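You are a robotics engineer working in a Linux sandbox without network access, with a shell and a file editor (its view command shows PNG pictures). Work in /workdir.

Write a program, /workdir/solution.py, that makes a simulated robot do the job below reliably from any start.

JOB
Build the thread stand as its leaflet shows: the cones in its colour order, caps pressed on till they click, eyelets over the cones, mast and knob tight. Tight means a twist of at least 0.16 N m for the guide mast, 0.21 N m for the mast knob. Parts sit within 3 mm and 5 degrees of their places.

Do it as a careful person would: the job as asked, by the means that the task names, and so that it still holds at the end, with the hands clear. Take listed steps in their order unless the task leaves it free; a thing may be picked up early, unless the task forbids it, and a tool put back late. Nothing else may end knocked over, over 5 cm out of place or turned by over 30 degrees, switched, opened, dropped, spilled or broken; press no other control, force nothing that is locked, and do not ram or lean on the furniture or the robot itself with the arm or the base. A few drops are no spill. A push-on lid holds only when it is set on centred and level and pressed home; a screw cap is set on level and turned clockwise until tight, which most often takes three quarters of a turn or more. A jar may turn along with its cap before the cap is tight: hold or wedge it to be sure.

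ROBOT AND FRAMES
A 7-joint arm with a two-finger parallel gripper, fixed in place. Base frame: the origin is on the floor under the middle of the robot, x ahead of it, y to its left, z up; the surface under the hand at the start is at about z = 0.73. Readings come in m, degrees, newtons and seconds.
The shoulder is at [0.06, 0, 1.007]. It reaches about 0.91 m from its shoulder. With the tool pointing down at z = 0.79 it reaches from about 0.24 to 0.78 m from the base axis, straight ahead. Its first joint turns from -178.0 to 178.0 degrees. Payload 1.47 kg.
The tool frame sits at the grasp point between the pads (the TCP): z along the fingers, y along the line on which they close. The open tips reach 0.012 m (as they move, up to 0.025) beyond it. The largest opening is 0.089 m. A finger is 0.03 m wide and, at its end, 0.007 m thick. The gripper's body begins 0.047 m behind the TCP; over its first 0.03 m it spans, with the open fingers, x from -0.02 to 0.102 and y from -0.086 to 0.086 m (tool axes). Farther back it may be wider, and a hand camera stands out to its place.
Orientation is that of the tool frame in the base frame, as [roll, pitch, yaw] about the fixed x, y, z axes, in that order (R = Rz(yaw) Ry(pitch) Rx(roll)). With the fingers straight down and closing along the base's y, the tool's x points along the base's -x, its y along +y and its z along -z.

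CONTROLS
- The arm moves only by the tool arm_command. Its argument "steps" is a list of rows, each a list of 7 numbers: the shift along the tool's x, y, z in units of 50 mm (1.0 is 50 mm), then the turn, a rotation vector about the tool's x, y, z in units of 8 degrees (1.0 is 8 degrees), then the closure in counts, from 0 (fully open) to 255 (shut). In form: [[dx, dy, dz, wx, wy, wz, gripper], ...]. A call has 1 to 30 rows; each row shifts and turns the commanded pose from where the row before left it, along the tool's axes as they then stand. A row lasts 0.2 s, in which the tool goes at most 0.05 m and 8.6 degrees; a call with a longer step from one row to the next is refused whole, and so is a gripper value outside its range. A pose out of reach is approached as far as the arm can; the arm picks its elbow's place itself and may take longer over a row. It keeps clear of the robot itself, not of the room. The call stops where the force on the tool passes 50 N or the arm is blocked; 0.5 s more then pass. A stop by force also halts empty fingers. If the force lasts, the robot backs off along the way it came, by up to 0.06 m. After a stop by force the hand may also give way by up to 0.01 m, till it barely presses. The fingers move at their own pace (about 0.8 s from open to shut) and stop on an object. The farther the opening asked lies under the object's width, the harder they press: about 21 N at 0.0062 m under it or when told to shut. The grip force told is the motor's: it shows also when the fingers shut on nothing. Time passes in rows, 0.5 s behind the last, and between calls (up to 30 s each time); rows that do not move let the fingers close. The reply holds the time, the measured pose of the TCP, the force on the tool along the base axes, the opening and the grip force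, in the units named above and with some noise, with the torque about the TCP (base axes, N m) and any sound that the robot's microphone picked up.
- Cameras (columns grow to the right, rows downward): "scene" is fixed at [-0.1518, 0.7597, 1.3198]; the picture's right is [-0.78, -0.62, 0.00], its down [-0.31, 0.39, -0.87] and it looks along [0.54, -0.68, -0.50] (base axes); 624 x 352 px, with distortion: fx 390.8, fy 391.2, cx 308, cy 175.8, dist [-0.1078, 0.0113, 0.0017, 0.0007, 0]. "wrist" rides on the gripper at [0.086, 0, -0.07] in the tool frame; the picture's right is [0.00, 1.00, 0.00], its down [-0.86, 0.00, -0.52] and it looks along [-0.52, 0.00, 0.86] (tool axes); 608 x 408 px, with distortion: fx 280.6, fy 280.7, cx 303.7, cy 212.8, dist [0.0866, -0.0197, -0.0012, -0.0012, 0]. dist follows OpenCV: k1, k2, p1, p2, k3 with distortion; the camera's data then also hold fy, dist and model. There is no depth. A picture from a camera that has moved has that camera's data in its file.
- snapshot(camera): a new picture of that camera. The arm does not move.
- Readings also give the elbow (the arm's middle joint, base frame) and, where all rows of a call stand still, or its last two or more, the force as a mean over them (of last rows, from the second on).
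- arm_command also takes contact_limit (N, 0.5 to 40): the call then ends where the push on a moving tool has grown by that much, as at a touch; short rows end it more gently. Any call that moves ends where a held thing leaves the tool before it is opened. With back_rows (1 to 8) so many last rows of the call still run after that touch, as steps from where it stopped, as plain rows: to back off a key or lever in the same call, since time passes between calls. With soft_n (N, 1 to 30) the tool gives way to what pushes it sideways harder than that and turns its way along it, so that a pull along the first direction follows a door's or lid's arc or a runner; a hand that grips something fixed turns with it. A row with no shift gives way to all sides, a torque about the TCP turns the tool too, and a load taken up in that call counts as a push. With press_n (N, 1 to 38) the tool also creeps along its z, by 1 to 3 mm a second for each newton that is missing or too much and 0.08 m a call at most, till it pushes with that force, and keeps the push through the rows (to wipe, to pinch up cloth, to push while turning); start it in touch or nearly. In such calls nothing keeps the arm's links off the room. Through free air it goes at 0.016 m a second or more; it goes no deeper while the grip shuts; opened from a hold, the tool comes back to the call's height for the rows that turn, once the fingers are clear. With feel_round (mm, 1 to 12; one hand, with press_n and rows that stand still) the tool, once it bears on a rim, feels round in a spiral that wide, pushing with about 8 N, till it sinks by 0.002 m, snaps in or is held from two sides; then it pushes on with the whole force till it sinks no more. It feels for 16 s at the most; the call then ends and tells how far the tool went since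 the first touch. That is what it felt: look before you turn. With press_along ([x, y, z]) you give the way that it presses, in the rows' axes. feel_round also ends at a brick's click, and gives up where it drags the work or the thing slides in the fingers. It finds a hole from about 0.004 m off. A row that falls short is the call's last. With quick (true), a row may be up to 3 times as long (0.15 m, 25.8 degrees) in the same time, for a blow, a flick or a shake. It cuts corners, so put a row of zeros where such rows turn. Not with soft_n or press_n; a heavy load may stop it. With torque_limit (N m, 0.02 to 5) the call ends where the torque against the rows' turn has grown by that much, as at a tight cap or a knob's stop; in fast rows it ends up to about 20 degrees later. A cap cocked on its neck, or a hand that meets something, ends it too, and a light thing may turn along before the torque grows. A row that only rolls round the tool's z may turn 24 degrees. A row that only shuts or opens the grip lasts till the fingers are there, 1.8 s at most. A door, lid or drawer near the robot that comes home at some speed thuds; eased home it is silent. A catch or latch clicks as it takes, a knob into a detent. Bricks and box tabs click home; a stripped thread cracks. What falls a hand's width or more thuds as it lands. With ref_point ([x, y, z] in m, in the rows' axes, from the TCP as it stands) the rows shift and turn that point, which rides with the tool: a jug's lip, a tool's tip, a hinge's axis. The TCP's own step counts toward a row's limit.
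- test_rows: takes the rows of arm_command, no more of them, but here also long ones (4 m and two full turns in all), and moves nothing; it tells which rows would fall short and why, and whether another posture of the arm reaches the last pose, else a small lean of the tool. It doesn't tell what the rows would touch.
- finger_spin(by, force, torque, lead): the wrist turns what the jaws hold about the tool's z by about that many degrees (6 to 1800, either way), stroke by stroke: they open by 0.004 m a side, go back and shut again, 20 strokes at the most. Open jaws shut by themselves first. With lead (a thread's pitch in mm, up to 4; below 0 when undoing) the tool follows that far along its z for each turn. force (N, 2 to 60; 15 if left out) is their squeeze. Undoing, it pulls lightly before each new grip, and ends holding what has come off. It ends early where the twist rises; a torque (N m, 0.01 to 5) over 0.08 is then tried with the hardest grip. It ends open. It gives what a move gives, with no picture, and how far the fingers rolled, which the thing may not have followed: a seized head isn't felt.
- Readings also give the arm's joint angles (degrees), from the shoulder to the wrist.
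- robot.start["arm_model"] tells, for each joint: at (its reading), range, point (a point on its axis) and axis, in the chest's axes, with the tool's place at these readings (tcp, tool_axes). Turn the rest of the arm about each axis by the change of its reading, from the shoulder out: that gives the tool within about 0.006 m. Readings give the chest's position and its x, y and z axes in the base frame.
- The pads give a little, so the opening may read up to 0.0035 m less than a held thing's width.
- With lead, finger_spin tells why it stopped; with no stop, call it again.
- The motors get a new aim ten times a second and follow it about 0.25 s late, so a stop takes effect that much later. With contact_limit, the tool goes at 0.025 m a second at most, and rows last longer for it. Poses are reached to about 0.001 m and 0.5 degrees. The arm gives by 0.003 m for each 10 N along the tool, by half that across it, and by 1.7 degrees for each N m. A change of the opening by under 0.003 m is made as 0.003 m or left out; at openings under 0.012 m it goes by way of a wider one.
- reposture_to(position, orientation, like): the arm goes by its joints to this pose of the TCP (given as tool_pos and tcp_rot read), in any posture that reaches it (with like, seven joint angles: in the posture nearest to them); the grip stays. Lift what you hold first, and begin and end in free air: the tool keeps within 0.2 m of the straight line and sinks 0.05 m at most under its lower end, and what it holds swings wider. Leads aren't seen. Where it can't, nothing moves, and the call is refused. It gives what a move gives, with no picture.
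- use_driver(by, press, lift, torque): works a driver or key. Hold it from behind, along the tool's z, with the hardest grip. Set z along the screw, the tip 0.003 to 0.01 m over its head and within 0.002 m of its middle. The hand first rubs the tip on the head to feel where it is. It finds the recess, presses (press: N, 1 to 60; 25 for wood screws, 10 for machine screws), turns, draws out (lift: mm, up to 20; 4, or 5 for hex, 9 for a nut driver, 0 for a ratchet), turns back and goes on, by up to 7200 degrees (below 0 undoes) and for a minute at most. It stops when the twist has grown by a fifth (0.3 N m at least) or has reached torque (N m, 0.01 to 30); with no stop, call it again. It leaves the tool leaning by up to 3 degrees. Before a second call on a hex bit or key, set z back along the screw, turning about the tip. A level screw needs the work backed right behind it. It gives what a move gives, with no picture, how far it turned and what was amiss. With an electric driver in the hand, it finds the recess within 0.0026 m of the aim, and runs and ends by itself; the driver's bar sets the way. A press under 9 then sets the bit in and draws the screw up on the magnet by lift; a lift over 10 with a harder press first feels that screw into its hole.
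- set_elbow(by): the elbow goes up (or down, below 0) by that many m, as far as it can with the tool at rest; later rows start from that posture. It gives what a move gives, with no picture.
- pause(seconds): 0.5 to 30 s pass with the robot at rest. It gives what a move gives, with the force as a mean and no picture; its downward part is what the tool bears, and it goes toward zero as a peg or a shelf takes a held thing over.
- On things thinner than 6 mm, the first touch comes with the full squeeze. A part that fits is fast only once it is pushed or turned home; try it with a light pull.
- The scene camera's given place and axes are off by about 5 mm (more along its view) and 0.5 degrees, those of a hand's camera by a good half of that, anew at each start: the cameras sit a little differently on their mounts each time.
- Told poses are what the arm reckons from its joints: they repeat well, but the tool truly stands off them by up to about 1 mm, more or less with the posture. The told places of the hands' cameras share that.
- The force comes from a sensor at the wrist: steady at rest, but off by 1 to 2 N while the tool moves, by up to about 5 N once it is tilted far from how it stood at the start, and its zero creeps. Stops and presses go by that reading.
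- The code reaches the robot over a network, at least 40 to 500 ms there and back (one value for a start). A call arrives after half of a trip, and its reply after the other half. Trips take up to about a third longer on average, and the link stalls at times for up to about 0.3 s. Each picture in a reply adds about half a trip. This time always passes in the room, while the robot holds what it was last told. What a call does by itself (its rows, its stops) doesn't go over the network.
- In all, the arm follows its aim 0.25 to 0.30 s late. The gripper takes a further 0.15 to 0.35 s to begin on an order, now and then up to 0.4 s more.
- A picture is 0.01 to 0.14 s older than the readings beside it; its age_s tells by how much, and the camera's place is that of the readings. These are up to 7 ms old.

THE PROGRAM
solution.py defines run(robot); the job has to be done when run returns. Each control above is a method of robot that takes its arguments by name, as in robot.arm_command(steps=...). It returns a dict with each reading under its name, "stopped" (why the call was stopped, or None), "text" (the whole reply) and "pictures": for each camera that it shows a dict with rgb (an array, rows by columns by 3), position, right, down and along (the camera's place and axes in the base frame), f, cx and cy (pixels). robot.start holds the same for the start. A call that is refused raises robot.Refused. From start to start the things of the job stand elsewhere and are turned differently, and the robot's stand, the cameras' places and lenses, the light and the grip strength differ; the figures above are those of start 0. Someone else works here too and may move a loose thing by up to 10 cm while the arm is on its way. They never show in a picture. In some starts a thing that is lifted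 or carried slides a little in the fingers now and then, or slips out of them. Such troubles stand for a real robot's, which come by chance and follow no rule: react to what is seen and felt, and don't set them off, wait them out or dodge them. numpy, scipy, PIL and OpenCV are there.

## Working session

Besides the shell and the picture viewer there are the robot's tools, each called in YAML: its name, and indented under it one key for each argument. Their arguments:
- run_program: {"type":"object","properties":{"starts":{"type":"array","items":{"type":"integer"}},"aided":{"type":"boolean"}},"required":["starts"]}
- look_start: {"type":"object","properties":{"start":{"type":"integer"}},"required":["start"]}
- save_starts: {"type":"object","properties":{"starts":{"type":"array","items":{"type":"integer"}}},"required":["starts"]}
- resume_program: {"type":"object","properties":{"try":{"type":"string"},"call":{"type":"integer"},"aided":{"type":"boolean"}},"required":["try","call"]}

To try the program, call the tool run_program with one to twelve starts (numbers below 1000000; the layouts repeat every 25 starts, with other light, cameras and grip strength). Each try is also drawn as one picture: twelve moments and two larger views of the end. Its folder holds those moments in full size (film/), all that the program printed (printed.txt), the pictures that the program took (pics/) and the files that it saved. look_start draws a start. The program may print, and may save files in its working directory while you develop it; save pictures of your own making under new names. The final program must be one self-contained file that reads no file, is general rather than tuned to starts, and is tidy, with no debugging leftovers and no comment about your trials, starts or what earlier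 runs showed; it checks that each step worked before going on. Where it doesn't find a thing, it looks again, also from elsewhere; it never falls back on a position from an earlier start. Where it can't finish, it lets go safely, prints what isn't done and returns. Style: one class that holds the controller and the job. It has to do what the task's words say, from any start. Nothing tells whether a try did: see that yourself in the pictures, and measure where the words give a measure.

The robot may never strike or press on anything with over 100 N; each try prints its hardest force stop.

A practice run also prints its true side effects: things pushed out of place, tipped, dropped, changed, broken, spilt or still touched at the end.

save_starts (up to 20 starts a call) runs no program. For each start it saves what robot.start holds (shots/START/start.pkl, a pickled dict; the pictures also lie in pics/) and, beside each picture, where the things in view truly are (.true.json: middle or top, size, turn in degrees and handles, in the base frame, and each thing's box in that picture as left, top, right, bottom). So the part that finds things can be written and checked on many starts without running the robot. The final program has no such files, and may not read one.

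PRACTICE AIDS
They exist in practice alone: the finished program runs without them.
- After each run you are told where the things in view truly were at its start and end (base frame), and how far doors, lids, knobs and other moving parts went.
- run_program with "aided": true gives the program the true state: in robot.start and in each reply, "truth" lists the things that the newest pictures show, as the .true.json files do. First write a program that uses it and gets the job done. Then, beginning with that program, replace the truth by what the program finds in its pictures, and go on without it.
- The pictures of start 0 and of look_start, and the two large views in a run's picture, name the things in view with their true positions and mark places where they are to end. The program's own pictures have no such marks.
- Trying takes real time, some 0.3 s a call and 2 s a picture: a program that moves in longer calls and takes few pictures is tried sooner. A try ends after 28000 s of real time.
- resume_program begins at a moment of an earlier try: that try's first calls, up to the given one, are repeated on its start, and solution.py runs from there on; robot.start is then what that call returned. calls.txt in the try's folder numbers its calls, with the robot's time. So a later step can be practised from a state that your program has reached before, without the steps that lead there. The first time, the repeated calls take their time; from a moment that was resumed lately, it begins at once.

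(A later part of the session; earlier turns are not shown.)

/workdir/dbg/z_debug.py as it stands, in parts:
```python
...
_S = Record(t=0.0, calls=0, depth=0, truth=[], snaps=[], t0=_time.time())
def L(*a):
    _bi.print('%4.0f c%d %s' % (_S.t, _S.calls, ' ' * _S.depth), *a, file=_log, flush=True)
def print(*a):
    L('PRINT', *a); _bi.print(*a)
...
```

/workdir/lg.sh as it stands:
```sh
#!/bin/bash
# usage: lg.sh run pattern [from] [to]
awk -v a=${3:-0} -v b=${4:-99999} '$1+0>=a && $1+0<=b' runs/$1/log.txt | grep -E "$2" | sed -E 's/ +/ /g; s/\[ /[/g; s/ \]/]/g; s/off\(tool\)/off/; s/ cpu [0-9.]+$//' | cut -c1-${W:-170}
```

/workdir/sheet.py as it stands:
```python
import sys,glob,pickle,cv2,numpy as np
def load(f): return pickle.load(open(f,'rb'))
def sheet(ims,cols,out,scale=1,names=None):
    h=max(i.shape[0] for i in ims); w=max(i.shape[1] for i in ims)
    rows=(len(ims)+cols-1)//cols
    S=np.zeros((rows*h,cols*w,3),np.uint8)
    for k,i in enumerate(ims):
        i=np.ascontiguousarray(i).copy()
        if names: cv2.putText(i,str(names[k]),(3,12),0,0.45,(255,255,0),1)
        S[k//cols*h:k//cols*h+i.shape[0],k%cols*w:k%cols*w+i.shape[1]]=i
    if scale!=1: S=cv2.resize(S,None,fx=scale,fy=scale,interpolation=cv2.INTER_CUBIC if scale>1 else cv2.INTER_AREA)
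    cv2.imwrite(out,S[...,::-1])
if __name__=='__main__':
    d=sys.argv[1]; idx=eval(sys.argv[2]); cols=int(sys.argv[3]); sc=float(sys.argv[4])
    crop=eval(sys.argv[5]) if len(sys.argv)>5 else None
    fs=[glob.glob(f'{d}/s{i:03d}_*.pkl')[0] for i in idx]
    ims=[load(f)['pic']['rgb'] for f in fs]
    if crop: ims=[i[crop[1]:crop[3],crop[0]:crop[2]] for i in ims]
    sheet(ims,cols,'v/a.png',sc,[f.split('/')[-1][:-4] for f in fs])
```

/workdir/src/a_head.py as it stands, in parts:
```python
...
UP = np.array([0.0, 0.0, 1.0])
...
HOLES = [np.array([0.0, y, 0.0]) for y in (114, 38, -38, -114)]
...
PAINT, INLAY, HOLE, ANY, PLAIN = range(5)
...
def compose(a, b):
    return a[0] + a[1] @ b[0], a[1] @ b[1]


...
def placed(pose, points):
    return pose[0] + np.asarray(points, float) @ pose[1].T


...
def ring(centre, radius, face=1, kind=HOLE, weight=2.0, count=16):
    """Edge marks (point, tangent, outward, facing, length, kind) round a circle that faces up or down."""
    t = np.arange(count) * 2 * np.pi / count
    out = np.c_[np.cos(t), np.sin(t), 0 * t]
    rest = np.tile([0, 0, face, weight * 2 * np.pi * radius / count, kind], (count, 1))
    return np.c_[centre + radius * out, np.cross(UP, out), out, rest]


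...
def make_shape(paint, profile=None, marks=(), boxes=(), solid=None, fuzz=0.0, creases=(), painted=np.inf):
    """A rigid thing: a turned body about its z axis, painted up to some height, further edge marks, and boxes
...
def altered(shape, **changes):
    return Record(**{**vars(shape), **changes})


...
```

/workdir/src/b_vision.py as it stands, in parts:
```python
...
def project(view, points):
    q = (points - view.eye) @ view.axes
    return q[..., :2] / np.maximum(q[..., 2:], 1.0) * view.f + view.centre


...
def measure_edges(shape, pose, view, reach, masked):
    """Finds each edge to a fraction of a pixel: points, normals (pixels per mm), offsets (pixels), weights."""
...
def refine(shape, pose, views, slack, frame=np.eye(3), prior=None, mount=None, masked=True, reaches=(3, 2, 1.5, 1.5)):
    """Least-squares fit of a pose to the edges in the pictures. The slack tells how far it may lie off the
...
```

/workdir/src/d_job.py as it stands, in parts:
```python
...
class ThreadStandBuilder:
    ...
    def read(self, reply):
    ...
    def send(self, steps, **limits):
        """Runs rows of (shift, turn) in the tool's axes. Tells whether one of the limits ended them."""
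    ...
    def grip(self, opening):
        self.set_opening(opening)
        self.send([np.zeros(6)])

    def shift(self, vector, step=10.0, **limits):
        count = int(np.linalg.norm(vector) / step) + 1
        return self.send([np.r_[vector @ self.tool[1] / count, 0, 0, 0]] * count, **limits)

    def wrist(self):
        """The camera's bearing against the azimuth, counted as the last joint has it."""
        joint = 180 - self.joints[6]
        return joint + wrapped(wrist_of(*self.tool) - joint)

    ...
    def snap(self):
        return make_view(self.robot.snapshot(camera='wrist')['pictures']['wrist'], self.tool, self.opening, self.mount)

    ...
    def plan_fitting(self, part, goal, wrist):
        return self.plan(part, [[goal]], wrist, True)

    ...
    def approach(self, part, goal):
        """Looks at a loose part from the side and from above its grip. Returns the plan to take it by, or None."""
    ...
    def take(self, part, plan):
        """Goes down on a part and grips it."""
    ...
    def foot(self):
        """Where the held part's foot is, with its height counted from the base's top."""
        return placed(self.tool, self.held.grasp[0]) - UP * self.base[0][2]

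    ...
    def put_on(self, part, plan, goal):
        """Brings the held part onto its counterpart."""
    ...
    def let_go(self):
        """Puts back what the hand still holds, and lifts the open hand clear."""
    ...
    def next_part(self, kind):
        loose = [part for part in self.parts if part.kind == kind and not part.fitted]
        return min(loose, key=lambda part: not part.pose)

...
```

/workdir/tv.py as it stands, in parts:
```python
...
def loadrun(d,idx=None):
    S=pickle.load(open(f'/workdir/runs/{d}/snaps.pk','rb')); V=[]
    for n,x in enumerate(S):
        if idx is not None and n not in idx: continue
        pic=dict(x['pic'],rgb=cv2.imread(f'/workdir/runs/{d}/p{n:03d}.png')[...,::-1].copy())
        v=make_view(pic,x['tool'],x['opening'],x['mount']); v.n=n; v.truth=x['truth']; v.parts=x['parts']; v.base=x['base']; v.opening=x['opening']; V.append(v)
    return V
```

View /workdir/v/a.png

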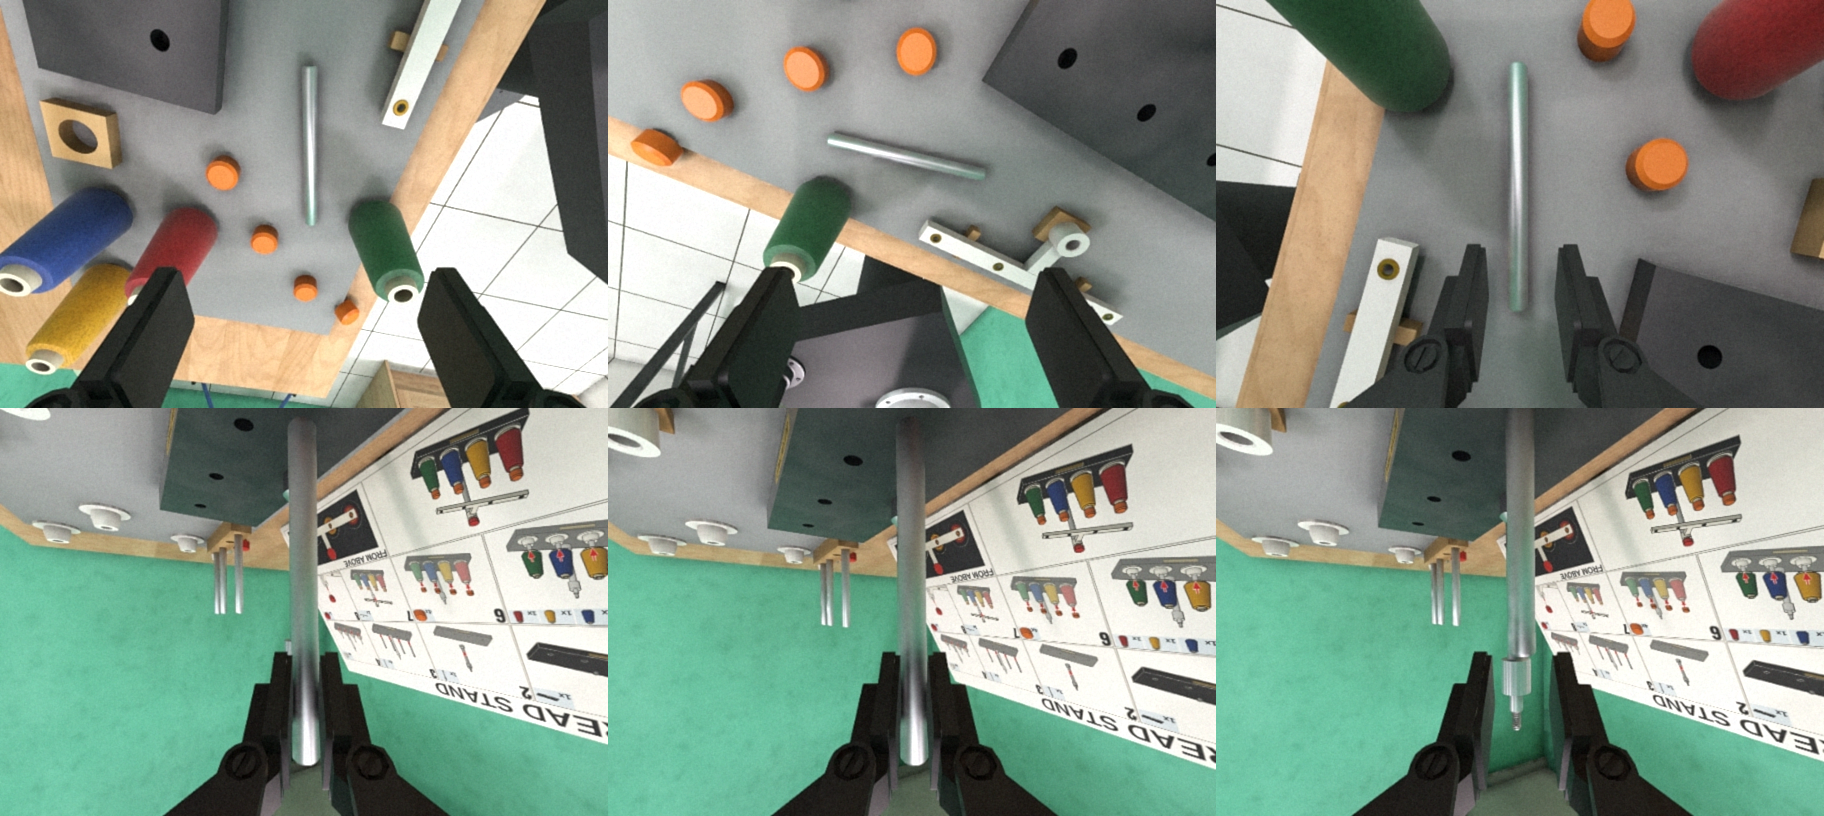

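```bash
cd /workdir && python3 - <<'E'
import cv2,numpy as np
a=cv2.imread('runs/021_start4/p043.png'); b=cv2.imread('runs/021_start4/p042.png'); c=cv2.imread('runs/021_start4/p041.png')
def z(im,x,y,r=22): return cv2.resize(im[y-r:y+r,x-r:x+r],None,fx=9,fy=9,interpolation=cv2.INTER_CUBIC)
cv2.imwrite('v/a.png',np.vstack([np.hstack([z(a,303,72),z(b,228,141),z(c,310,74)]),np.hstack([z(a,302,300),z(b,368,172),z(c,311,216)])]))
E
./lg.sh 012_start0 "STEP cap|pressed|PRINT|END" | head -30; ./lg.sh 021_start4 "pressed|snap\b.*click|click" | head -5; grep -h -A14 "STEP cap" runs/021_start8/log.txt | grep -E "pressed|peck|snap.* heard|sound" | head
```

```text
 421 c250 PRINT Trying again, as the pin would not go on.
 669 c424 PRINT Trying again, as the pin would not go on.
 762 c468 PRINT Stopped, as the pin could not be fitted. Not fitted: red, yellow, blue, green, cap, cap, cap, cap, knob, guide, seat, seat, seat, seat, pin
 764 c469 END real 1500
1118 c473 pressed False [307. 468. 895.] [0. -0.6 10.7]
1147 c491 pressed False [306.2 467.2 915.7] [-0.7 -0.3 14.4]
1147 c491 PRINT Trying again, as a cap did not click.
1229 c527 pressed False [307. 467.8 896.8] [-0.1 -0.4 14.7]
1258 c545 pressed False [306.4 466.5 915.9] [-0.5 -0.7 14.3]
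```

View /workdir/v/a.png

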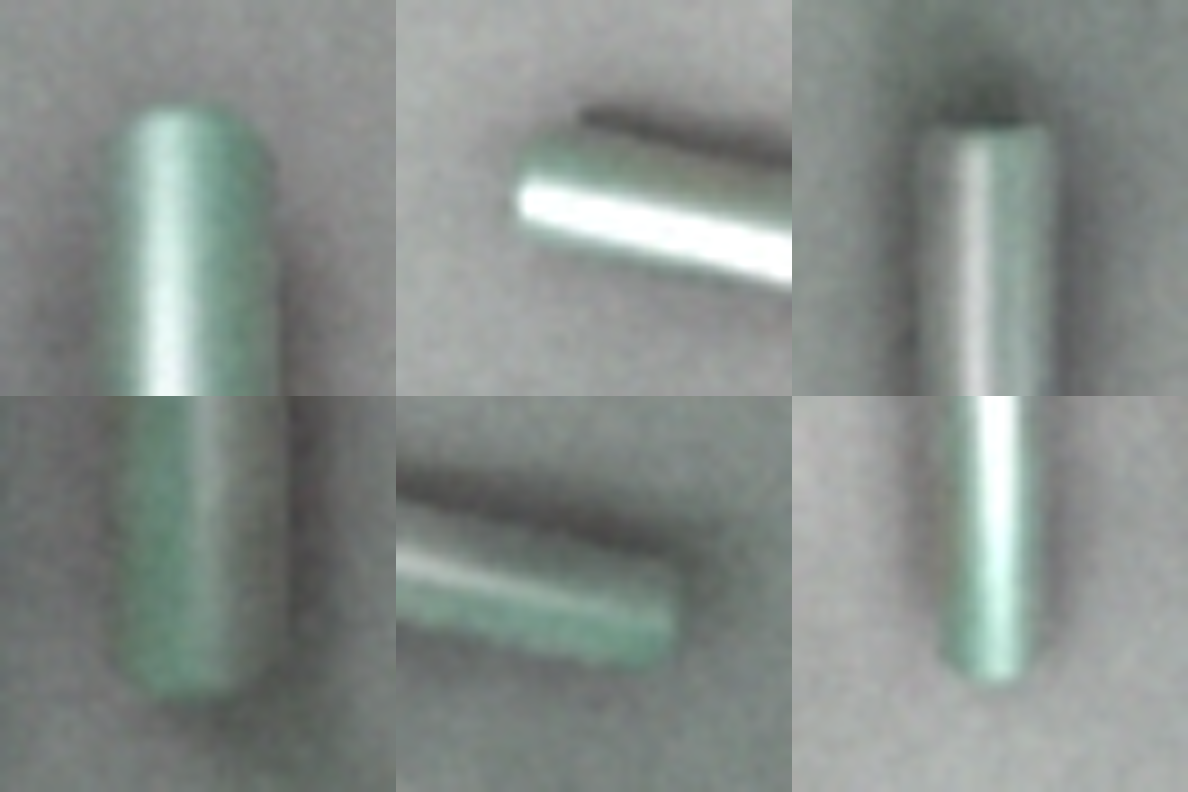

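```bash
cd /workdir && n=$(grep -n "STEP cap" runs/021_start8/log.txt | head -1 | cut -d: -f1); sed -n "$n,+22p" runs/021_start8/log.txt | sed -E 's/ +/ /g' | cut -c1-200; echo; grep -h "pressed" runs/019_*/log.txt runs/021_start{0,1,2,3,5,6,7,8,9,10,18}/log.txt | awk '{print $4}' | sort | uniq -c; grep -h "pressed" runs/021_start{0,1,2}/log.txt | cut -c1-100; ls start0 start0/pics
```

```text
 712 c386 === STEP cap [ 0. 114. 0.] real 1370 cpu 119
 712 c386 plan cap cost 5.5 pick [557.2 50.8 767.3 169. 5.1 4.2] place [532.1 23.7 903. 176.3 -0. -0. ] lift 0.0 lean 0 open 45 cpu 0.1
 718 c390 snap 86 [424.9 411.1 846.7] wrist 252 J [ 28 25 23 107 -12 51 -63]
 722 c393 snap 87 [412.1 431.7 813.2] wrist 169 J [ 38 27 12 108 1 44 8]
 722 c393 examine cap True [86, 87] [411.4 432.5 749.5] tilt 0.0 q0.87 cpu 0.2
 722 c393 plan cap cost 1.2 pick [557.3 50.9 766. 167.6 -0. 0. ] place [532.1 23.7 900.4 176.3 -0. -0. ] lift 0.0 lean 0 open 45 cpu 0.1
 727 c395 . 11r [411.9 432.2 766.6] F [ 0.5 -0.4 0.7] Tz 0.0 o44.7
 728 c396 took cap o27.9 grasp [-0. 0. 26.]
 733 c400 snap 88 [546.7 215. 952.8] wrist 176 J [ 24 12 0 104 0 64 4]
 733 c400 hold cap moved [-0.3 0.5 0. ] [-0. -0. -0.] [546.6 214.4 935.8] tilt 0.2 q0.81 snap 88
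 733 c400 aim [547.7 213.2 886.9] off(tool) 0.17 0.85
 736 c401 . 8r [548.1 214.6 918.4] F [ 0.5 -0.2 0.5] Tz 0.0 o27.9
 737 c402 . 1r [547.8 213. 918.5] F [ 0.1 -0.3 0.6] Tz 0.01 o27.9
 738 c403 . 1r [547.6 214.3 919. ] F [ 0.2 -0.3 0.4] Tz 0.0 o27.9
 739 c404 . 5r [547.7 213.8 909.8] F [ 0.4 -0.4 0.2] Tz 0.0 o27.9
 741 c405 . 6r [548.9 214.5 902.9] F [ 0.2 -0.2 1.6] Tz 0.0 o27.9 stopped in row 5: TOUCH
 741 c405 peck cap ON off(tool) 1.47 -0.19 over rim -9.9
 749 c413 . 2r [549.2 214.8 901.3] F [ 0. -0.5 14.5] Tz 0.0 o27.9 heard: snap
 750 c414 pressed True [548.7 214.4 901.3] [ 1.1 -0.1 10.2]
 753 c417 snap 89 [545.4 213.3 939.3] wrist 176 J [ 23 13 0 106 0 61 4]
 753 c417 sits cap True [547.2 213.9 883.9] tilt 0.0 q0.76
 753 c417 === STEP cap [ 0. 38. 0.] real 1489 cpu 121
 753 c417 plan cap cost 3.7 pick [604.5 48.2 766.1 238.5 8.5 2.5] place [506.4 15.8 902.1 264.2 0. -0. ] lift 0.0 lean 0 open 45 cpu 0.2

     92 True
 724 c353   pressed True [496.3 165.  899.7] [0.5 0.4 5.6]
 770 c382   pressed True [497.   88.9 900.1] [0.6 0.2 7.5]
 822 c414   pressed True [496.7  11.7 899.9] [0.1 0.2 8.4]
 877 c443   pressed True [494.1 -65.6 900.5] [0.4 0.4 7.9]
 662 c359   pressed True [236.1 537.2 900.2] [-0.5  0.7  8.9]
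 706 c392   pressed True [287.7 483.7 899.3] [-0.4  0.9  9.5]
 752 c422   pressed True [341.7 431.1 900.4] [-0.1  0.6 10.9]
 791 c450   pressed True [396.6 376.6 901.1] [0.1 0.1 9.4]
 678 c349   pressed True [547.1 265.4 899.7] [-0.9 -0.1 10. ]
 719 c378   pressed True [546.2 189.1 899.3] [-0.9  0.  10.6]
 767 c409   pressed True [547.2 113.3 899.2] [-0.1  0.3  9. ]
 814 c440   pressed True [546.8  37.4 899.5] [-0.6 -0.2 10. ]
start0:
pics

start0/pics:
000_scene.json
000_scene.png
000_wrist.json
000_wrist.png
```

```bash
cd /workdir && ./lg.sh 021_start4 "hold (seat|pin|red|yellow)|sits (pin|seat)" | cut -c1-140 && python3 - <<'E'
from tv import *
V=loadrun('021_start4')
out=[]
for h in (0,1):
    rows=[]
    for v in V[46:108]:
        top=placed(v.base,HOLES[h]+UP*122); u=project(v,top); d=np.linalg.norm(top-v.eye)
        if np.all(np.abs(u-v.centre)<v.centre-25) and v.free[int(u[1]),int(u[0])] and (h==0 or v.n>50): rows.append((d,v.n,u))
    rows.sort(key=lambda r:r[0]); print([(round(d),n) for d,n,u in rows[:7]])
    for d,n,u in rows[:6]:
        r=int(280/d*14); x,y=np.rint(u).astype(int); im=cv2.copyMakeBorder(V[n].rgb.astype(np.uint8),60,60,60,60,0)[y+60-r:y+60+r,x+60-r:x+60+r]
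        im=cv2.resize(im,(300,300),interpolation=cv2.INTER_CUBIC); cv2.putText(im,f'{h} {n}',(5,20),0,0.6,(255,255,0)); out.append(im)
cv2.imwrite('v/a.png',np.vstack([np.hstack(out[:6]),np.hstack(out[6:])])[...,::-1])
E
```

```text
 417 c160 hold pin moved [-31. 0.1 22.5] [-0.1 -0.2 0.1] [179. 428.4 742.2] tilt 89.7 q0.86 snap 37
 481 c188 hold pin moved [-0.1 -0.3 0.] [0.1 0. -0.2] [306.9 468.3 877.1] err [-1.1 0.3 0.1] tilt 0.1/179 q0.67 snap 44
 484 c190 hold pin moved [-0.7 -1.2 0.8] [0.3 -0.2 -0.4] [306.5 467.2 855.9] err [-0.5 0.2 0.9] tilt 0.6/179 q0.88 snap 45
 496 c196 sits pin True [306.4 467.9 815.8] err [0.4 -0.1 0.8] tilt 0.0/180 q0.97
 522 c208 hold pin moved [-0.8 -0.3 0.3] [0.2 -0.1 0.] [360.8 415.1 875.9] err [-0.2 0.1 0.9] tilt 0.5/1 q0.86 snap 49
 526 c210 hold pin moved [-0.1 0.7 0.1] [-0. 0.1 0.] [361. 413.3 855.9] err [1. 0.3 0.9] tilt 0.3/0 q0.87 snap 50
 539 c217 sits pin True [360.2 414.1 815.8] err [0.2 0.1 0.8] tilt 0.0/0 q0.91
 566 c230 hold pin moved [-0.6 0.5 0.3] [0.1 -0.1 0.] [415. 360.6 876.3] err [0. 0.6 0.3] tilt 0.2/0 q0.89 snap 54
 570 c232 hold pin moved [0.3 -0.2 0.5] [-0. 0.1 0.] [414.2 360.8 854.7] err [0.2 -0.2 0.7] tilt 0.2/0 q0.93 snap 55
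 582 c238 sits pin True [413.9 360.4 815.8] err [-0.1 0.4 0.8] tilt 0.0/0 q0.78
 608 c250 hold pin moved [-0.8 0.1 0.4] [0.3 -0.2 0.] [468. 306.1 875.4] err [0. 0.1 0.4] tilt 0.4/0 q0.88 snap 59
 611 c252 hold pin moved [-0.1 -0.1 0.1] [-0.1 0.1 -0.] [467.4 306.1 855.9] err [0.4 0.1 0.9] tilt 0.2/1 q0.89 snap 60
 623 c258 sits pin True [467.6 306.7 815.8] err [-0.4 0.7 0.8] tilt 0.0/0 q0.80
 652 c272 hold seat moved [-1.1 0.3 0.6] [0. 0. -0.] [306.8 467.9 968.5] err [-0.2 -0.1 1.5] tilt 0.5/0 q0.65 snap 64
 668 c278 sits seat True [306.4 467.9 776.8] err [0.4 -0.1 0.8] tilt 0.0/0 q0.79
 694 c290 hold seat moved [-0.3 0.5 0.4] [0. -0. 0.] [360.1 413.6 970.] err [0.1 -0.4 1.] tilt 0.1/0 q0.72 snap 68
 710 c296 sits seat True [360.2 414.1 776.8] err [0.2 -0.9 0.8] tilt 0.0/0 q0.79
 742 c311 hold seat moved [-0.3 0.4 0.2] [0.1 0. -0.] [413.2 360.4 968.7] err [0.2 0.4 0.7] tilt 0.2/0 q0.63 snap 73
 758 c317 sits seat True [413.9 360.4 776.8] err [-0.1 0.4 0.8] tilt 0.0/0 q0.81
 862 c358 hold seat moved [-0.3 0.6 -0.1] [-0.1 0.1 0.] [468.8 308.1 968.] err [-0.2 0.1 1.] tilt 0.3/1 q0.95 snap 86
 879 c365 sits seat True [467.6 306.7 776.8] err [0.6 0.7 0.8] tilt 0.0/0 q0.81
 908 c379 hold red moved [-0.8 0.4 0.7] [-0. -0. -0.] [307.2 468.7 963.9] err [1.2 -0.3 0.9] tilt 0.1/0 q0.97 snap 90
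 951 c397 hold yellow moved [-0.4 0.7 0.5] [0. 0.1 -0.] [360.8 414.2 963.1] err [0.8 0.2 1.1] tilt 0.0/0 q0.94 snap 94
[(89, 50), (93, 51), (98, 95), (107, 49), (109, 65), (123, 91), (125, 46)]
[(89, 55), (94, 56), (94, 99), (109, 54), (109, 69), (121, 51), (121, 95)]
```

View /workdir/v/a.png

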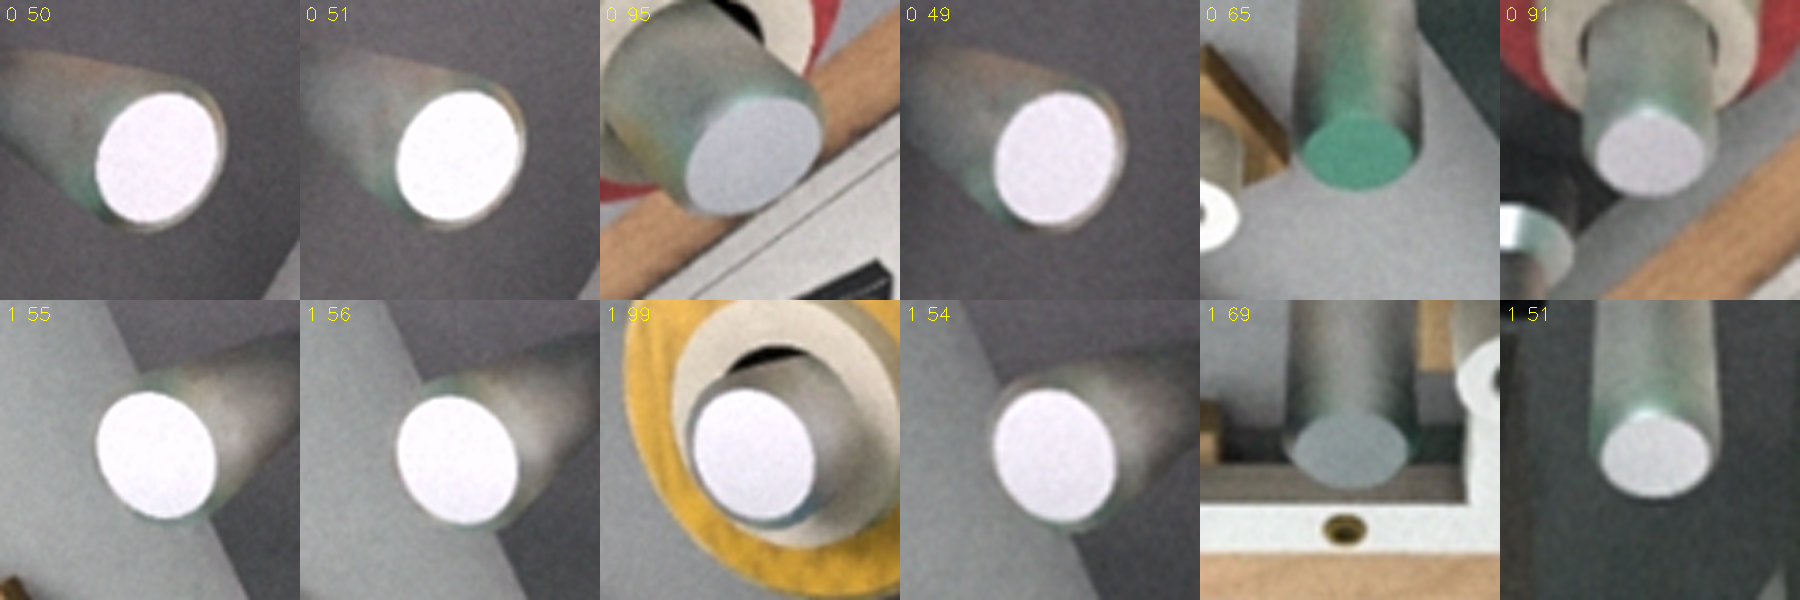

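```bash
cd /workdir && cat > t57.py <<'E'
from tv import *
def disc(v,top):
    sh=make_shape('steel',marks=[ring(np.zeros(3),4.9,1,ANY,2,48)],boxes=[((-1,-1,-1),(1,1,0))])
    pose=(top,np.eye(3))
    pose=refine(sh,pose,[v],[1,1,0.01,0.01,0.01,0.01],reaches=(3,2,1.5))
    P,N,F,W=measure_edges(sh,pose,v,2,True)
    t=np.arctan2(*(P-pose[0])[:,1::-1].T); rad=np.c_[np.cos(t),np.sin(t),0*t]; g=np.sum(N*rad,1)
    A=np.c_[N[:,:2],g]*W[:,None]; x=np.linalg.lstsq(A,F*W,rcond=None)[0]
    return 4.9+x[2],np.std((A@x-F*W)),v.rgb[tuple(np.rint(project(v,top)).astype(int)[::-1])].mean()
V=loadrun('021_start4')
for h in range(4):
    o=[]
    for v in V[46+5*h+(h>0):108]:
        top=placed(v.base,HOLES[h]+UP*122); u=project(v,top); d=np.linalg.norm(top-v.eye)
        if d<130 and np.all(np.abs(u-v.centre)<v.centre-25) and v.free[int(u[1]),int(u[0])]:
            r,s,b=disc(v,top)
            if s<0.3: o.append('%d:d%.0f r%.2f b%.0f'%(v.n,d,r,b))
    print(h,*o,sep=' | ')
E
python3 t57.py; grep -h -B1 "peck pin ON" runs/021_start{4,8}/log.txt | sed -E 's/ +/ /g' | cut -c1-150
```

```text
0 | 49:d107 r4.83 b242 | 50:d89 r4.82 b248 | 65:d109 r4.81 b121 | 91:d123 r4.93 b196
1 | 54:d109 r4.83 b240 | 55:d89 r4.83 b253 | 56:d94 r4.83 b254 | 69:d109 r4.85 b144 | 95:d121 r4.93 b155 | 99:d94 r4.81 b245
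2 | 59:d124 r4.87 b253 | 60:d108 r4.87 b254 | 61:d112 r4.84 b244 | 74:d110 r4.87 b253 | 99:d122 r4.84 b130 | 104:d112 r4.92 b254
3 | 87:d112 r4.77 b133
 492 c193 . 8r [282.3 474.9 862.4] F [ 0.6 -0.6 -0.4] Tz 0.09 o11.8 stopped in row 8: TOUCH
 492 c193 peck pin ON off(tool) -0.11 0.54 over rim -20.4
--
 536 c214 . 8r [360.5 413.2 864.2] F [-0.2 -0.5 0.7] Tz 0.0 o11.8 stopped in row 8: TOUCH
 536 c214 peck pin ON off(tool) -0.34 0.27 over rim -19.8
--
 578 c235 . 8r [413. 361.2 865.1] F [-0.3 -1.1 0.6] Tz 0.01 o11.8 stopped in row 8: TOUCH
 578 c235 peck pin ON off(tool) 0.80 0.78 over rim -20.5
--
 620 c255 . 8r [467.3 307.4 864.5] F [ 0.6 -0.5 0.1] Tz 0.01 o11.8 stopped in row 8: TOUCH
 620 c255 peck pin ON off(tool) 0.54 0.37 over rim -19.9
--
 212 c96 . 8r [546.2 214.6 865.3] F [ 0. -0.4 0.2] Tz -0.01 o11.5 stopped in row 7: TOUCH
 212 c96 peck pin ON off(tool) -0.71 0.18 over rim -19.1
--
 244 c118 . 8r [547. 138.1 864.8] F [-0.1 -0.4 0.9] Tz -0.01 o12.0 stopped in row 7: TOUCH
 244 c118 peck pin ON off(tool) -0.34 -0.14 over rim -19.5
--
 278 c141 . 8r [546.8 61.8 864.7] F [-0.3 0. 0.7] Tz -0.02 o12.0 stopped in row 7: TOUCH
 278 c141 peck pin ON off(tool) -0.08 -0.02 over rim -19.6
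--
 309 c162 . 8r [546.8 -12.9 864.6] F [ 0.4 -0.2 0.6] Tz -0.02 o11.5 stopped in row 7: TOUCH
 309 c162 peck pin ON off(tool) 0.72 0.69 over rim -19.8
numpy/_core/_methods.py:222: RuntimeWarning: Degrees of freedom <= 0 for slice
  ret = _var(a, axis=axis, dtype=dtype, out=out, ddof=ddof,
numpy/_core/_methods.py:180: RuntimeWarning: invalid value encountered in divide
  arrmean = um.true_divide(arrmean, div, out=arrmean,
numpy/_core/_methods.py:214: RuntimeWarning: invalid value encountered in scalar divide
  ret = ret.dtype.type(ret / rcount)
```

```bash
cd /workdir && cat > dbg/e2.py <<'E'
def F(tag):
    r=b.robot.pause(seconds=0.5); b.read(r); L('EXP',tag,b.tool[0],'F',np.round(b.force,2).tolist(),'T',r['torque'])
for h in (0,1):
    goal=compose(b.base,(HOLES[h]+UP*-20,np.eye(3)))
    part=min((p for p in b.parts if p.kind=='pin'),key=lambda p:np.linalg.norm(p.pose[0]-goal[0]))
    plan=b.plan_fitting(part,goal,b.wrist()); b.take(part,plan); b.held=None
    F('gripped %d'%h)
    for k in range(3): b.shift(UP*1.5); F('up')
    for k in range(6): b.shift(-UP*1.5); F('down')
    for k in range(6): b.shift(UP*1.5); F('up')
    b.shift(-UP*4.5); F('home')
    b.send([(0,0,0,0,0,8)]*2); F('twist')
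    b.send([(0,0,0,0,0,-8)]*2); F('back')
    for d in (1.5,1.5,-3,-1.5,-1.5,3): b.send([(0,d,0,0,0,0)]); F('side %.1f'%d)
    b.grip(30); b.shift(UP*40)
E
cat > dbg/cfg.json <<'E'
{"resume": {"4": "021_start4:258"}, "exp": "e2.py"}
E
ls runs/021_start4/state* | head -8; sed -n 256,260p runs/021_start4/calls.txt | cut -c1-150
```

```text
runs/021_start4/state0033.pk
runs/021_start4/state0081.pk
runs/021_start4/state0196.pk
runs/021_start4/state0217.pk
runs/021_start4/state0238.pk
runs/021_start4/state0258.pk
runs/021_start4/state0278.pk
runs/021_start4/state0296.pk
256 621.2 s arm_command
257 623.1 s arm_command
258 623.6 s snapshot
259 626.3 s arm_command
260 630.4 s arm_command
```

resume_program:
  try: "021_start4"
  call: 258
  aided: true

```text
start 4: the program ran to its end; ended at 791 s after 112 calls; force stops 0; side effects: none; picture: runs/022_start4/film.png
truly, at the start (base frame, m): spool pin middle [0.577, 0.293, 0.81], turned -45.0 degrees; cone seat middle [0.513, 0.128, 0.751], turned 80.0 degrees; red thread cone middle [0.178, 0.57, 0.791], turned 120.0 degrees; spool pin middle [0.61, 0.26, 0.81], turned -45.0 degrees; cone seat middle [0.653, 0.149, 0.751], turned 47.0 degrees; yellow thread cone middle [0.17, 0.693, 0.791], turned -45.0 degrees; spool pin middle [0.642, 0.228, 0.81], turned -45.0 degrees; cone seat middle [0.755, 0.15, 0.749], turned 45.0 degrees; blue thread cone middle [0.237, 0.626, 0.791], turned -45.0 degrees; spool pin middle [0.675, 0.195, 0.81], turned -45.0 degrees; cone seat middle [0.554, -0.016, 0.751], turned -94.0 degrees; green thread cone middle [0.088, 0.405, 0.791], turned 130.0 degrees; thread guide middle [0.288, 0.288, 0.761], turned -45.0 degrees; spool cap middle [0.21, 0.501, 0.748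], turned 120.0 degrees; spool cap middle [0.129, 0.513, 0.748], turned 78.0 degrees; spool cap middle [-0.022, 0.491, 0.745], turned -83.0 degrees
truly, at the end (base frame, m): spool pin middle [0.36, 0.414, 0.815], turned -22.0 degrees; cone seat middle [0.513, 0.128, 0.751], turned 80.0 degrees; red thread cone middle [0.178, 0.57, 0.791], turned 120.0 degrees; spool pin middle [0.307, 0.468, 0.815], turned -140.0 degrees; cone seat middle [0.653, 0.149, 0.751], turned 47.0 degrees; yellow thread cone middle [0.17, 0.693, 0.791], turned -45.0 degrees; spool pin middle [0.414, 0.36, 0.815], turned -59.0 degrees; cone seat middle [0.755, 0.15, 0.749], turned 45.0 degrees; blue thread cone middle [0.237, 0.626, 0.791], turned -45.0 degrees; spool pin middle [0.468, 0.306, 0.815], turned -46.0 degrees; cone seat middle [0.554, -0.015, 0.751], turned -94.0 degrees; green thread cone middle [0.088, 0.405, 0.791], turned 130.0 degrees; thread guide middle [0.288, 0.288, 0.761], turned -45.0 degrees; spool cap middle [0.21, 0.501, 0.748], turned 120.0 degrees; spool cap middle [0.129, 0.513, 0.748], turned 78.0 degrees; spool cap middle [-0.022, 0.491, 0.744], turned -84.0 degrees
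```

```bash
cd /workdir; ./lg.sh 022_start4 "EXP|heard|Error" | cut -d' ' -f5- 
```

```text
gripped 0 [306.3 467.9 865.] F [-0.08, -0.29, -0.13] T [0.02, 0.02, 0.01]
up [306.2 468. 866.] F [0.03, -0.04, -0.42] T [-0.01, -0.01, 0.0]
up [306. 467.9 867.4] F [0.0, 0.03, -0.75] T [-0.01, 0.0, 0.0]
up [305.9 467.8 869.6] F [0.17, -0.01, -0.72] T [0.0, 0.04, 0.0]
down [305.7 467.9 867.4] F [0.19, -0.11, -0.63] T [0.0, 0.03, 0.0]
down [305.8 467.9 866.1] F [0.15, -0.47, -0.53] T [0.06, 0.03, 0.0]
down [305.9 467.9 865.2] F [0.04, -0.4, -0.48] T [0.04, 0.01, 0.0]
down [305.9 468.2 865.] F [-0.35, -1.32, 3.59] T [-0.06, 0.09, -0.01]
down [305.9 468.6 865.] F [-0.68, -1.89, 5.34] T [-0.08, 0.12, -0.01]
down [305.9 468.5 865.] F [-0.66, -1.6, 6.65] T [-0.08, 0.09, 0.0]
up [306. 468.5 865.] F [-0.7, -1.38, 4.92] T [0.0, 0.09, 0.0]
up [306. 468.7 865.] F [-0.54, -1.63, 3.64] T [-0.03, 0.08, 0.0]
up [305.7 467.8 865.] F [0.2, -0.1, 0.16] T [0.07, 0.05, 0.0]
up [306.1 467.6 866.4] F [-0.15, -0.05, -0.42] T [0.12, 0.07, 0.0]
up [305.8 467.6 868.1] F [0.0, -0.32, -0.63] T [0.07, 0.05, 0.0]
up [305.7 467.7 869.6] F [0.23, -0.4, -0.33] T [0.06, 0.05, 0.0]
home [305.8 468. 865.1] F [0.24, -0.53, -0.22] T [0.08, 0.03, 0.0]
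twist [306. 467.9 865.1] F [0.04, -0.13, -0.13] T [0.04, 0.05, 0.0]
back [306.1 467.9 865.1] F [0.09, -0.55, 0.0] T [0.08, 0.03, 0.0]
side 1.5 [307. 468.2 865.1] F [-1.57, -1.68, 0.42] T [-0.01, 0.19, -0.01]
side 1.5 [307.7 469. 865.1] F [-2.37, -2.23, 0.62] T [-0.08, 0.28, -0.01]
side -3.0 [306.5 468. 865.1] F [0.23, -0.38, -0.25] T [0.05, 0.03, 0.0]
side -1.5 [305.3 467.4 865.3] F [1.08, 0.34, -0.36] T [0.1, -0.06, 0.0]
side -1.5 [304.2 467.3 865.1] F [2.25, 0.75, -0.73] T [0.22, -0.25, -0.01]
side 3.0 [305.6 468. 865.] F [-0.23, -0.72, -0.13] T [0.07, 0.03, -0.01]
gripped 1 [360.1 414.2 864.4] F [0.08, -0.13, 0.18] T [0.03, 0.02, 0.0]
up [359.9 413.9 866.] F [-0.05, -0.32, -0.35] T [0.05, 0.0, 0.0]
up [360. 413.8 867.4] F [-0.05, -0.39, -0.25] T [0.04, 0.0, 0.0]
up [359.9 414. 868.3] F [0.03, -0.32, -0.36] T [0.08, 0.0, 0.0]
down [360.1 413.9 867.2] F [0.14, -0.39, -0.38] T [0.05, 0.02, 0.0]
down [360.1 413.8 866.2] F [0.04, -0.38, -0.27] T [0.05, 0.03, 0.0]
down [360. 414.3 864.5] F [0.08, -0.4, 0.08] T [0.05, 0.02, 0.0]
down [360.1 414.4 864.5] F [-0.07, -0.55, 2.57] T [0.05, 0.03, 0.01]
down [360.2 414.7 864.4] F [-0.64, -1.36, 6.13] T [-0.03, 0.07, 0.01]
down [360.3 414.7 864.5] F [-0.92, -1.24, 7.92] T [-0.06, 0.11, 0.01]
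up [360.3 414.5 864.5] F [-0.59, -0.53, 5.97] T [-0.01, 0.07, 0.01]
up [360.3 414.7 864.5] F [-0.43, -0.81, 4.68] T [-0.04, 0.08, 0.01]
up [360.2 414. 864.4] F [-0.18, -0.39, 0.35] T [0.03, 0.06, 0.0]
up [360.3 414.1 866.] F [-0.01, -0.25, -0.43] T [0.05, 0.01, 0.0]
up [360.2 413.9 867.6] F [-0.17, -0.34, -0.35] T [0.08, -0.04, -0.01]
up [360.2 413.9 868.7] F [-0.37, -0.48, -0.28] T [0.07, -0.04, 0.0]
home [360.3 414.1 864.5] F [-0.28, -0.32, -0.07] T [0.07, -0.04, 0.0]
twist [360.2 414.4 864.5] F [-0.44, -0.46, -0.16] T [0.08, -0.04, 0.0]
back [360.2 414.3 864.5] F [0.03, -0.44, 0.01] T [0.0, -0.01, 0.0]
side 1.5 [360.3 414.8 864.5] F [-0.58, -1.57, 0.33] T [-0.06, 0.07, 0.0]
side 1.5 [360.9 415.7 864.4] F [-1.73, -2.7, 1.11] T [-0.17, 0.13, 0.0]
side -3.0 [360.3 414. 864.7] F [-0.27, 0.12, -0.33] T [0.09, 0.01, 0.0]
side -1.5 [359.7 413.4 864.5] F [0.69, 0.52, -0.36] T [0.14, -0.08, 0.0]
side -1.5 [359.6 412.2 864.6] F [0.99, 2.37, -0.74] T [0.28, -0.11, 0.0]
side 3.0 [359.9 414.1 864.6] F [0.08, -0.44, -0.61] T [0.0, 0.0, 0.0]
```

```bash
cd /workdir && grep -h "peck cap ON" runs/01[789]_*/log.txt runs/021_start{0,1,2,3,5,6,7,8,9,10,18}/log.txt | awk '{print $NF}' | sort -n | uniq -c | awk '{printf "%s:%s ",$2,$1}'; echo; for f in runs/01[1-9]_*/log.txt runs/021_*/log.txt; do awk -v f=$f '/DROP/{d=$1} /PRINT.*slipped/{ if (d=="" || $1-d>25) print f,$1,$8}' $f; done | awk '{printf "%s %s %s; ",$1,$2,$3}' | sed 's/runs.//g; s/.log.txt//g'
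cat > dbg/e3.py <<'E'
def F(tag):
    r=b.robot.pause(seconds=0.5); b.read(r); L('EXP',tag,'foot %.2f'%(b.foot()[2]-122),'F',np.round(b.force,2).tolist(),[round(t['centre'][2]*1000) for t in _S.truth if 'pin' in t['name']])
cap=b.next_part('cap'); b.failed_picks=[]
goal=compose(b.base,(HOLES[0]+UP*110,np.eye(3)))
plan=b.approach(cap,goal); b.take(cap,plan); b.shift(UP*30,8)
for h in (0,1,2,0,1):
    goal=compose(b.base,(HOLES[h]+UP*110,np.eye(3)))
    plan=altered(plan,place=(plan.place[0]+goal[0]-placed(plan.place,plan.grasp[0]),plan.place[1]))
    cap.handling=altered(cap.handling,push=3)
    b.put_on(cap,plan,goal); F('on %d'%h)
    for k in range(6):
        if b.force[2]>5: break
        b.shift(-UP*1.2); F('down')
    for k in range(3): b.shift(UP*2); F('up')
    b.shift(UP*25,3); b.snap(); F('off')
b.let_go()
E
sed -i 's/e2.py/e3.py/' dbg/cfg.json
```

```text
-16.2:1 -14.0:1 -11.8:1 -11.7:1 -11.5:1 -11.4:6 -11.3:7 -11.2:11 -11.1:10 -11.0:12 -10.9:10 -10.8:18 -10.7:11 -10.6:14 -10.5:11 -10.4:12 -10.3:8 -10.2:9 -10.0:4 -9.9:5 -9.7:1 
011_start0 442 pin; 013_start0 391 seat; 017_start0 399 seat; 017_start8 370 seat; 018_start16 373 seat; 019_start27 503 red; 019_start27 724 cap; 019_start27 934 cap; 019_start27 1460 knob; 019_start39 527 yellow; 019_start39 616 blue; 019_start39 904 guide; 021_start4 792 seat; 021_start8 446 seat; 021_start8 572 yellow; 021_start9 715 red; 
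```

resume_program:
  try: "021_start4"
  call: 258
  aided: true

```text
start 4: the program ran to its end; ended at 837 s after 128 calls; force stops 0; side effects: none; picture: runs/023_start4/film.png
truly, at the start (base frame, m): spool pin middle [0.577, 0.293, 0.81], turned -45.0 degrees; cone seat middle [0.513, 0.128, 0.751], turned 80.0 degrees; red thread cone middle [0.178, 0.57, 0.791], turned 120.0 degrees; spool pin middle [0.61, 0.26, 0.81], turned -45.0 degrees; cone seat middle [0.653, 0.149, 0.751], turned 47.0 degrees; yellow thread cone middle [0.17, 0.693, 0.791], turned -45.0 degrees; spool pin middle [0.642, 0.228, 0.81], turned -45.0 degrees; cone seat middle [0.755, 0.15, 0.749], turned 45.0 degrees; blue thread cone middle [0.237, 0.626, 0.791], turned -45.0 degrees; spool pin middle [0.675, 0.195, 0.81], turned -45.0 degrees; cone seat middle [0.554, -0.016, 0.751], turned -94.0 degrees; green thread cone middle [0.088, 0.405, 0.791], turned 130.0 degrees; thread guide middle [0.288, 0.288, 0.761], turned -45.0 degrees; spool cap middle [0.21, 0.501, 0.748], turned 120.0 degrees; spool cap middle [0.129, 0.513, 0.748], turned 78.0 degrees; spool cap middle [-0.022, 0.491, 0.745], turned -83.0 degrees
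truly, at the end (base frame, m): spool pin middle [0.36, 0.414, 0.815], turned -22.0 degrees; cone seat middle [0.513, 0.128, 0.751], turned 80.0 degrees; red thread cone middle [0.178, 0.57, 0.791], turned 120.0 degrees; spool pin middle [0.307, 0.468, 0.815], turned -140.0 degrees; cone seat middle [0.653, 0.149, 0.751], turned 47.0 degrees; yellow thread cone middle [0.17, 0.693, 0.791], turned -45.0 degrees; spool pin middle [0.414, 0.36, 0.815], turned -59.0 degrees; cone seat middle [0.755, 0.15, 0.749], turned 45.0 degrees; blue thread cone middle [0.237, 0.626, 0.791], turned -45.0 degrees; spool pin middle [0.468, 0.306, 0.815], turned -46.0 degrees; cone seat middle [0.554, -0.016, 0.751], turned -94.0 degrees; green thread cone middle [0.088, 0.405, 0.791], turned 130.0 degrees; thread guide middle [0.288, 0.288, 0.761], turned -45.0 degrees; spool cap middle [0.21, 0.501, 0.748], turned 120.0 degrees; spool cap middle [0.129, 0.513, 0.748], turned 78.0 degrees; spool cap middle [-0.022, 0.491, 0.744], turned -84.0 degrees
```

```bash
cd /workdir; ./lg.sh 023_start4 "EXP|heard|Error|peck|hold cap" | cut -d' ' -f3- | cut -c1-110
```

```text
c272 hold cap moved [0.2 0.3 0.1] [0. 0. -0.] [305.9 467.7 936.] err [-0.1 -0.3 1.] tilt 0.2/0 q0.98 snap 2
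c275 peck cap ON off 0.29 0.80 over rim -12.0
c276 EXP on 0 foot -11.88 F [0.18, -0.33, 0.09] [815, 815, 815, 815]
c278 EXP down foot -11.98 F [0.17, -0.24, 2.43] [815, 815, 815, 815]
c280 EXP down foot -11.88 F [0.07, -0.3, 3.95] [815, 815, 815, 815]
c282 EXP down foot -12.08 F [-0.04, -0.43, 6.88] [815, 815, 815, 815]
c284 EXP up foot -11.88 F [0.12, -0.32, 4.14] [815, 815, 815, 815]
c286 EXP up foot -11.88 F [0.22, -0.25, 0.22] [815, 815, 815, 815]
c288 EXP up foot -9.88 F [0.16, -0.4, -0.33] [815, 815, 815, 815]
c291 EXP off foot 15.52 F [0.13, -0.36, -0.11] [815, 815, 815, 815]
c294 hold cap moved [0.4 0.4 0.2] [-0. 0. 0.] [360.3 413.9 935.1] err [0.3 -0.1 0.1] tilt 0.3/0 q0.99 snap 4
c297 peck cap ON off -0.12 0.66 over rim -11.0
c298 EXP on 1 foot -10.96 F [0.39, -0.41, 0.62] [815, 815, 815, 815]
c300 EXP down foot -11.06 F [0.21, -0.33, 2.51] [815, 815, 815, 815]
c302 EXP down foot -11.16 F [0.17, -0.41, 4.13] [815, 815, 815, 815]
c304 EXP down foot -11.16 F [0.11, -0.37, 5.63] [815, 815, 815, 815]
c306 EXP up foot -11.16 F [0.1, -0.27, 4.18] [815, 815, 815, 815]
c308 EXP up foot -10.96 F [0.28, -0.1, 0.25] [815, 815, 815, 815]
c310 EXP up foot -8.96 F [0.05, -0.28, -0.07] [815, 815, 815, 815]
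c313 EXP off foot 16.34 F [0.16, -0.31, -0.26] [815, 815, 815, 815]
c316 hold cap moved [-0.4 0. -0.3] [-0. 0. 0.] [414.2 360.7 937.5] err [0.2 -0.3 0.5] tilt 0.5/0 q1.00 snap 6
c320 peck cap ON off 0.31 -0.26 over rim -10.4
c321 EXP on 2 foot -10.43 F [0.08, -0.23, 0.46] [815, 815, 815, 815]
c323 EXP down foot -10.53 F [-0.01, -0.25, 2.69] [815, 815, 815, 815]
c325 EXP down foot -10.63 F [-0.05, -0.43, 4.34] [815, 815, 815, 815]
c327 EXP down foot -10.63 F [-0.1, -0.4, 5.86] [815, 815, 815, 815]
c329 EXP up foot -10.63 F [-0.12, -0.48, 4.41] [815, 815, 815, 815]
c331 EXP up foot -10.63 F [-0.03, -0.29, 0.88] [815, 815, 815, 815]
c333 EXP up foot -8.73 F [-0.23, -0.46, 0.14] [815, 815, 815, 815]
c336 EXP off foot 16.87 F [0.03, -0.34, -0.32] [815, 815, 815, 815]
c339 hold cap moved [-0.2 -0.1 0.1] [-0. 0. 0.] [307.2 468.8 936.] err [0.2 0.8 1.] tilt 0.2/0 q0.97 snap 8
c342 peck cap ON off -0.06 0.48 over rim -11.9
c343 EXP on 0 foot -11.92 F [-0.02, -0.34, 0.3] [815, 815, 815, 815]
c345 EXP down foot -11.92 F [0.0, -0.38, 2.51] [815, 815, 815, 815]
c347 EXP down foot -11.92 F [-0.05, -0.45, 3.96] [815, 815, 815, 815]
c349 EXP down foot -12.02 F [-0.04, -0.45, 5.44] [815, 815, 815, 815]
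c351 EXP up foot -11.92 F [-0.1, -0.31, 4.12] [815, 815, 815, 815]
c353 EXP up foot -12.02 F [-0.07, -0.28, 0.36] [815, 815, 815, 815]
c355 EXP up foot -10.12 F [0.01, -0.41, -0.14] [815, 815, 815, 815]
c358 EXP off foot 15.28 F [-0.01, -0.6, -0.13] [815, 815, 815, 815]
c361 hold cap moved [0.1 -0.2 -0.] [0. 0.1 -0.] [359.9 414.6 936.4] err [-0.1 -0.4 0.4] tilt 0.5/0 q1.00 snap 
c364 peck cap ON off 0.15 0.58 over rim -10.6
c365 EXP on 1 foot -10.58 F [0.17, -0.51, 0.51] [815, 815, 815, 815]
c367 EXP down foot -10.68 F [-0.12, -0.39, 2.61] [815, 815, 815, 815]
c369 EXP down foot -10.78 F [-0.22, -0.4, 4.11] [815, 815, 815, 815]
c371 EXP down foot -10.78 F [-0.22, -0.42, 5.55] [815, 815, 815, 815]
c373 EXP up foot -10.78 F [-0.03, -0.36, 4.05] [815, 815, 815, 815]
c375 EXP up foot -10.58 F [-0.03, -0.44, 0.35] [815, 815, 815, 815]
c377 EXP up foot -8.68 F [0.13, -0.22, -0.17] [815, 815, 815, 815]
c380 EXP off foot 16.62 F [0.11, -0.71, -0.21] [815, 815, 815, 815]
```

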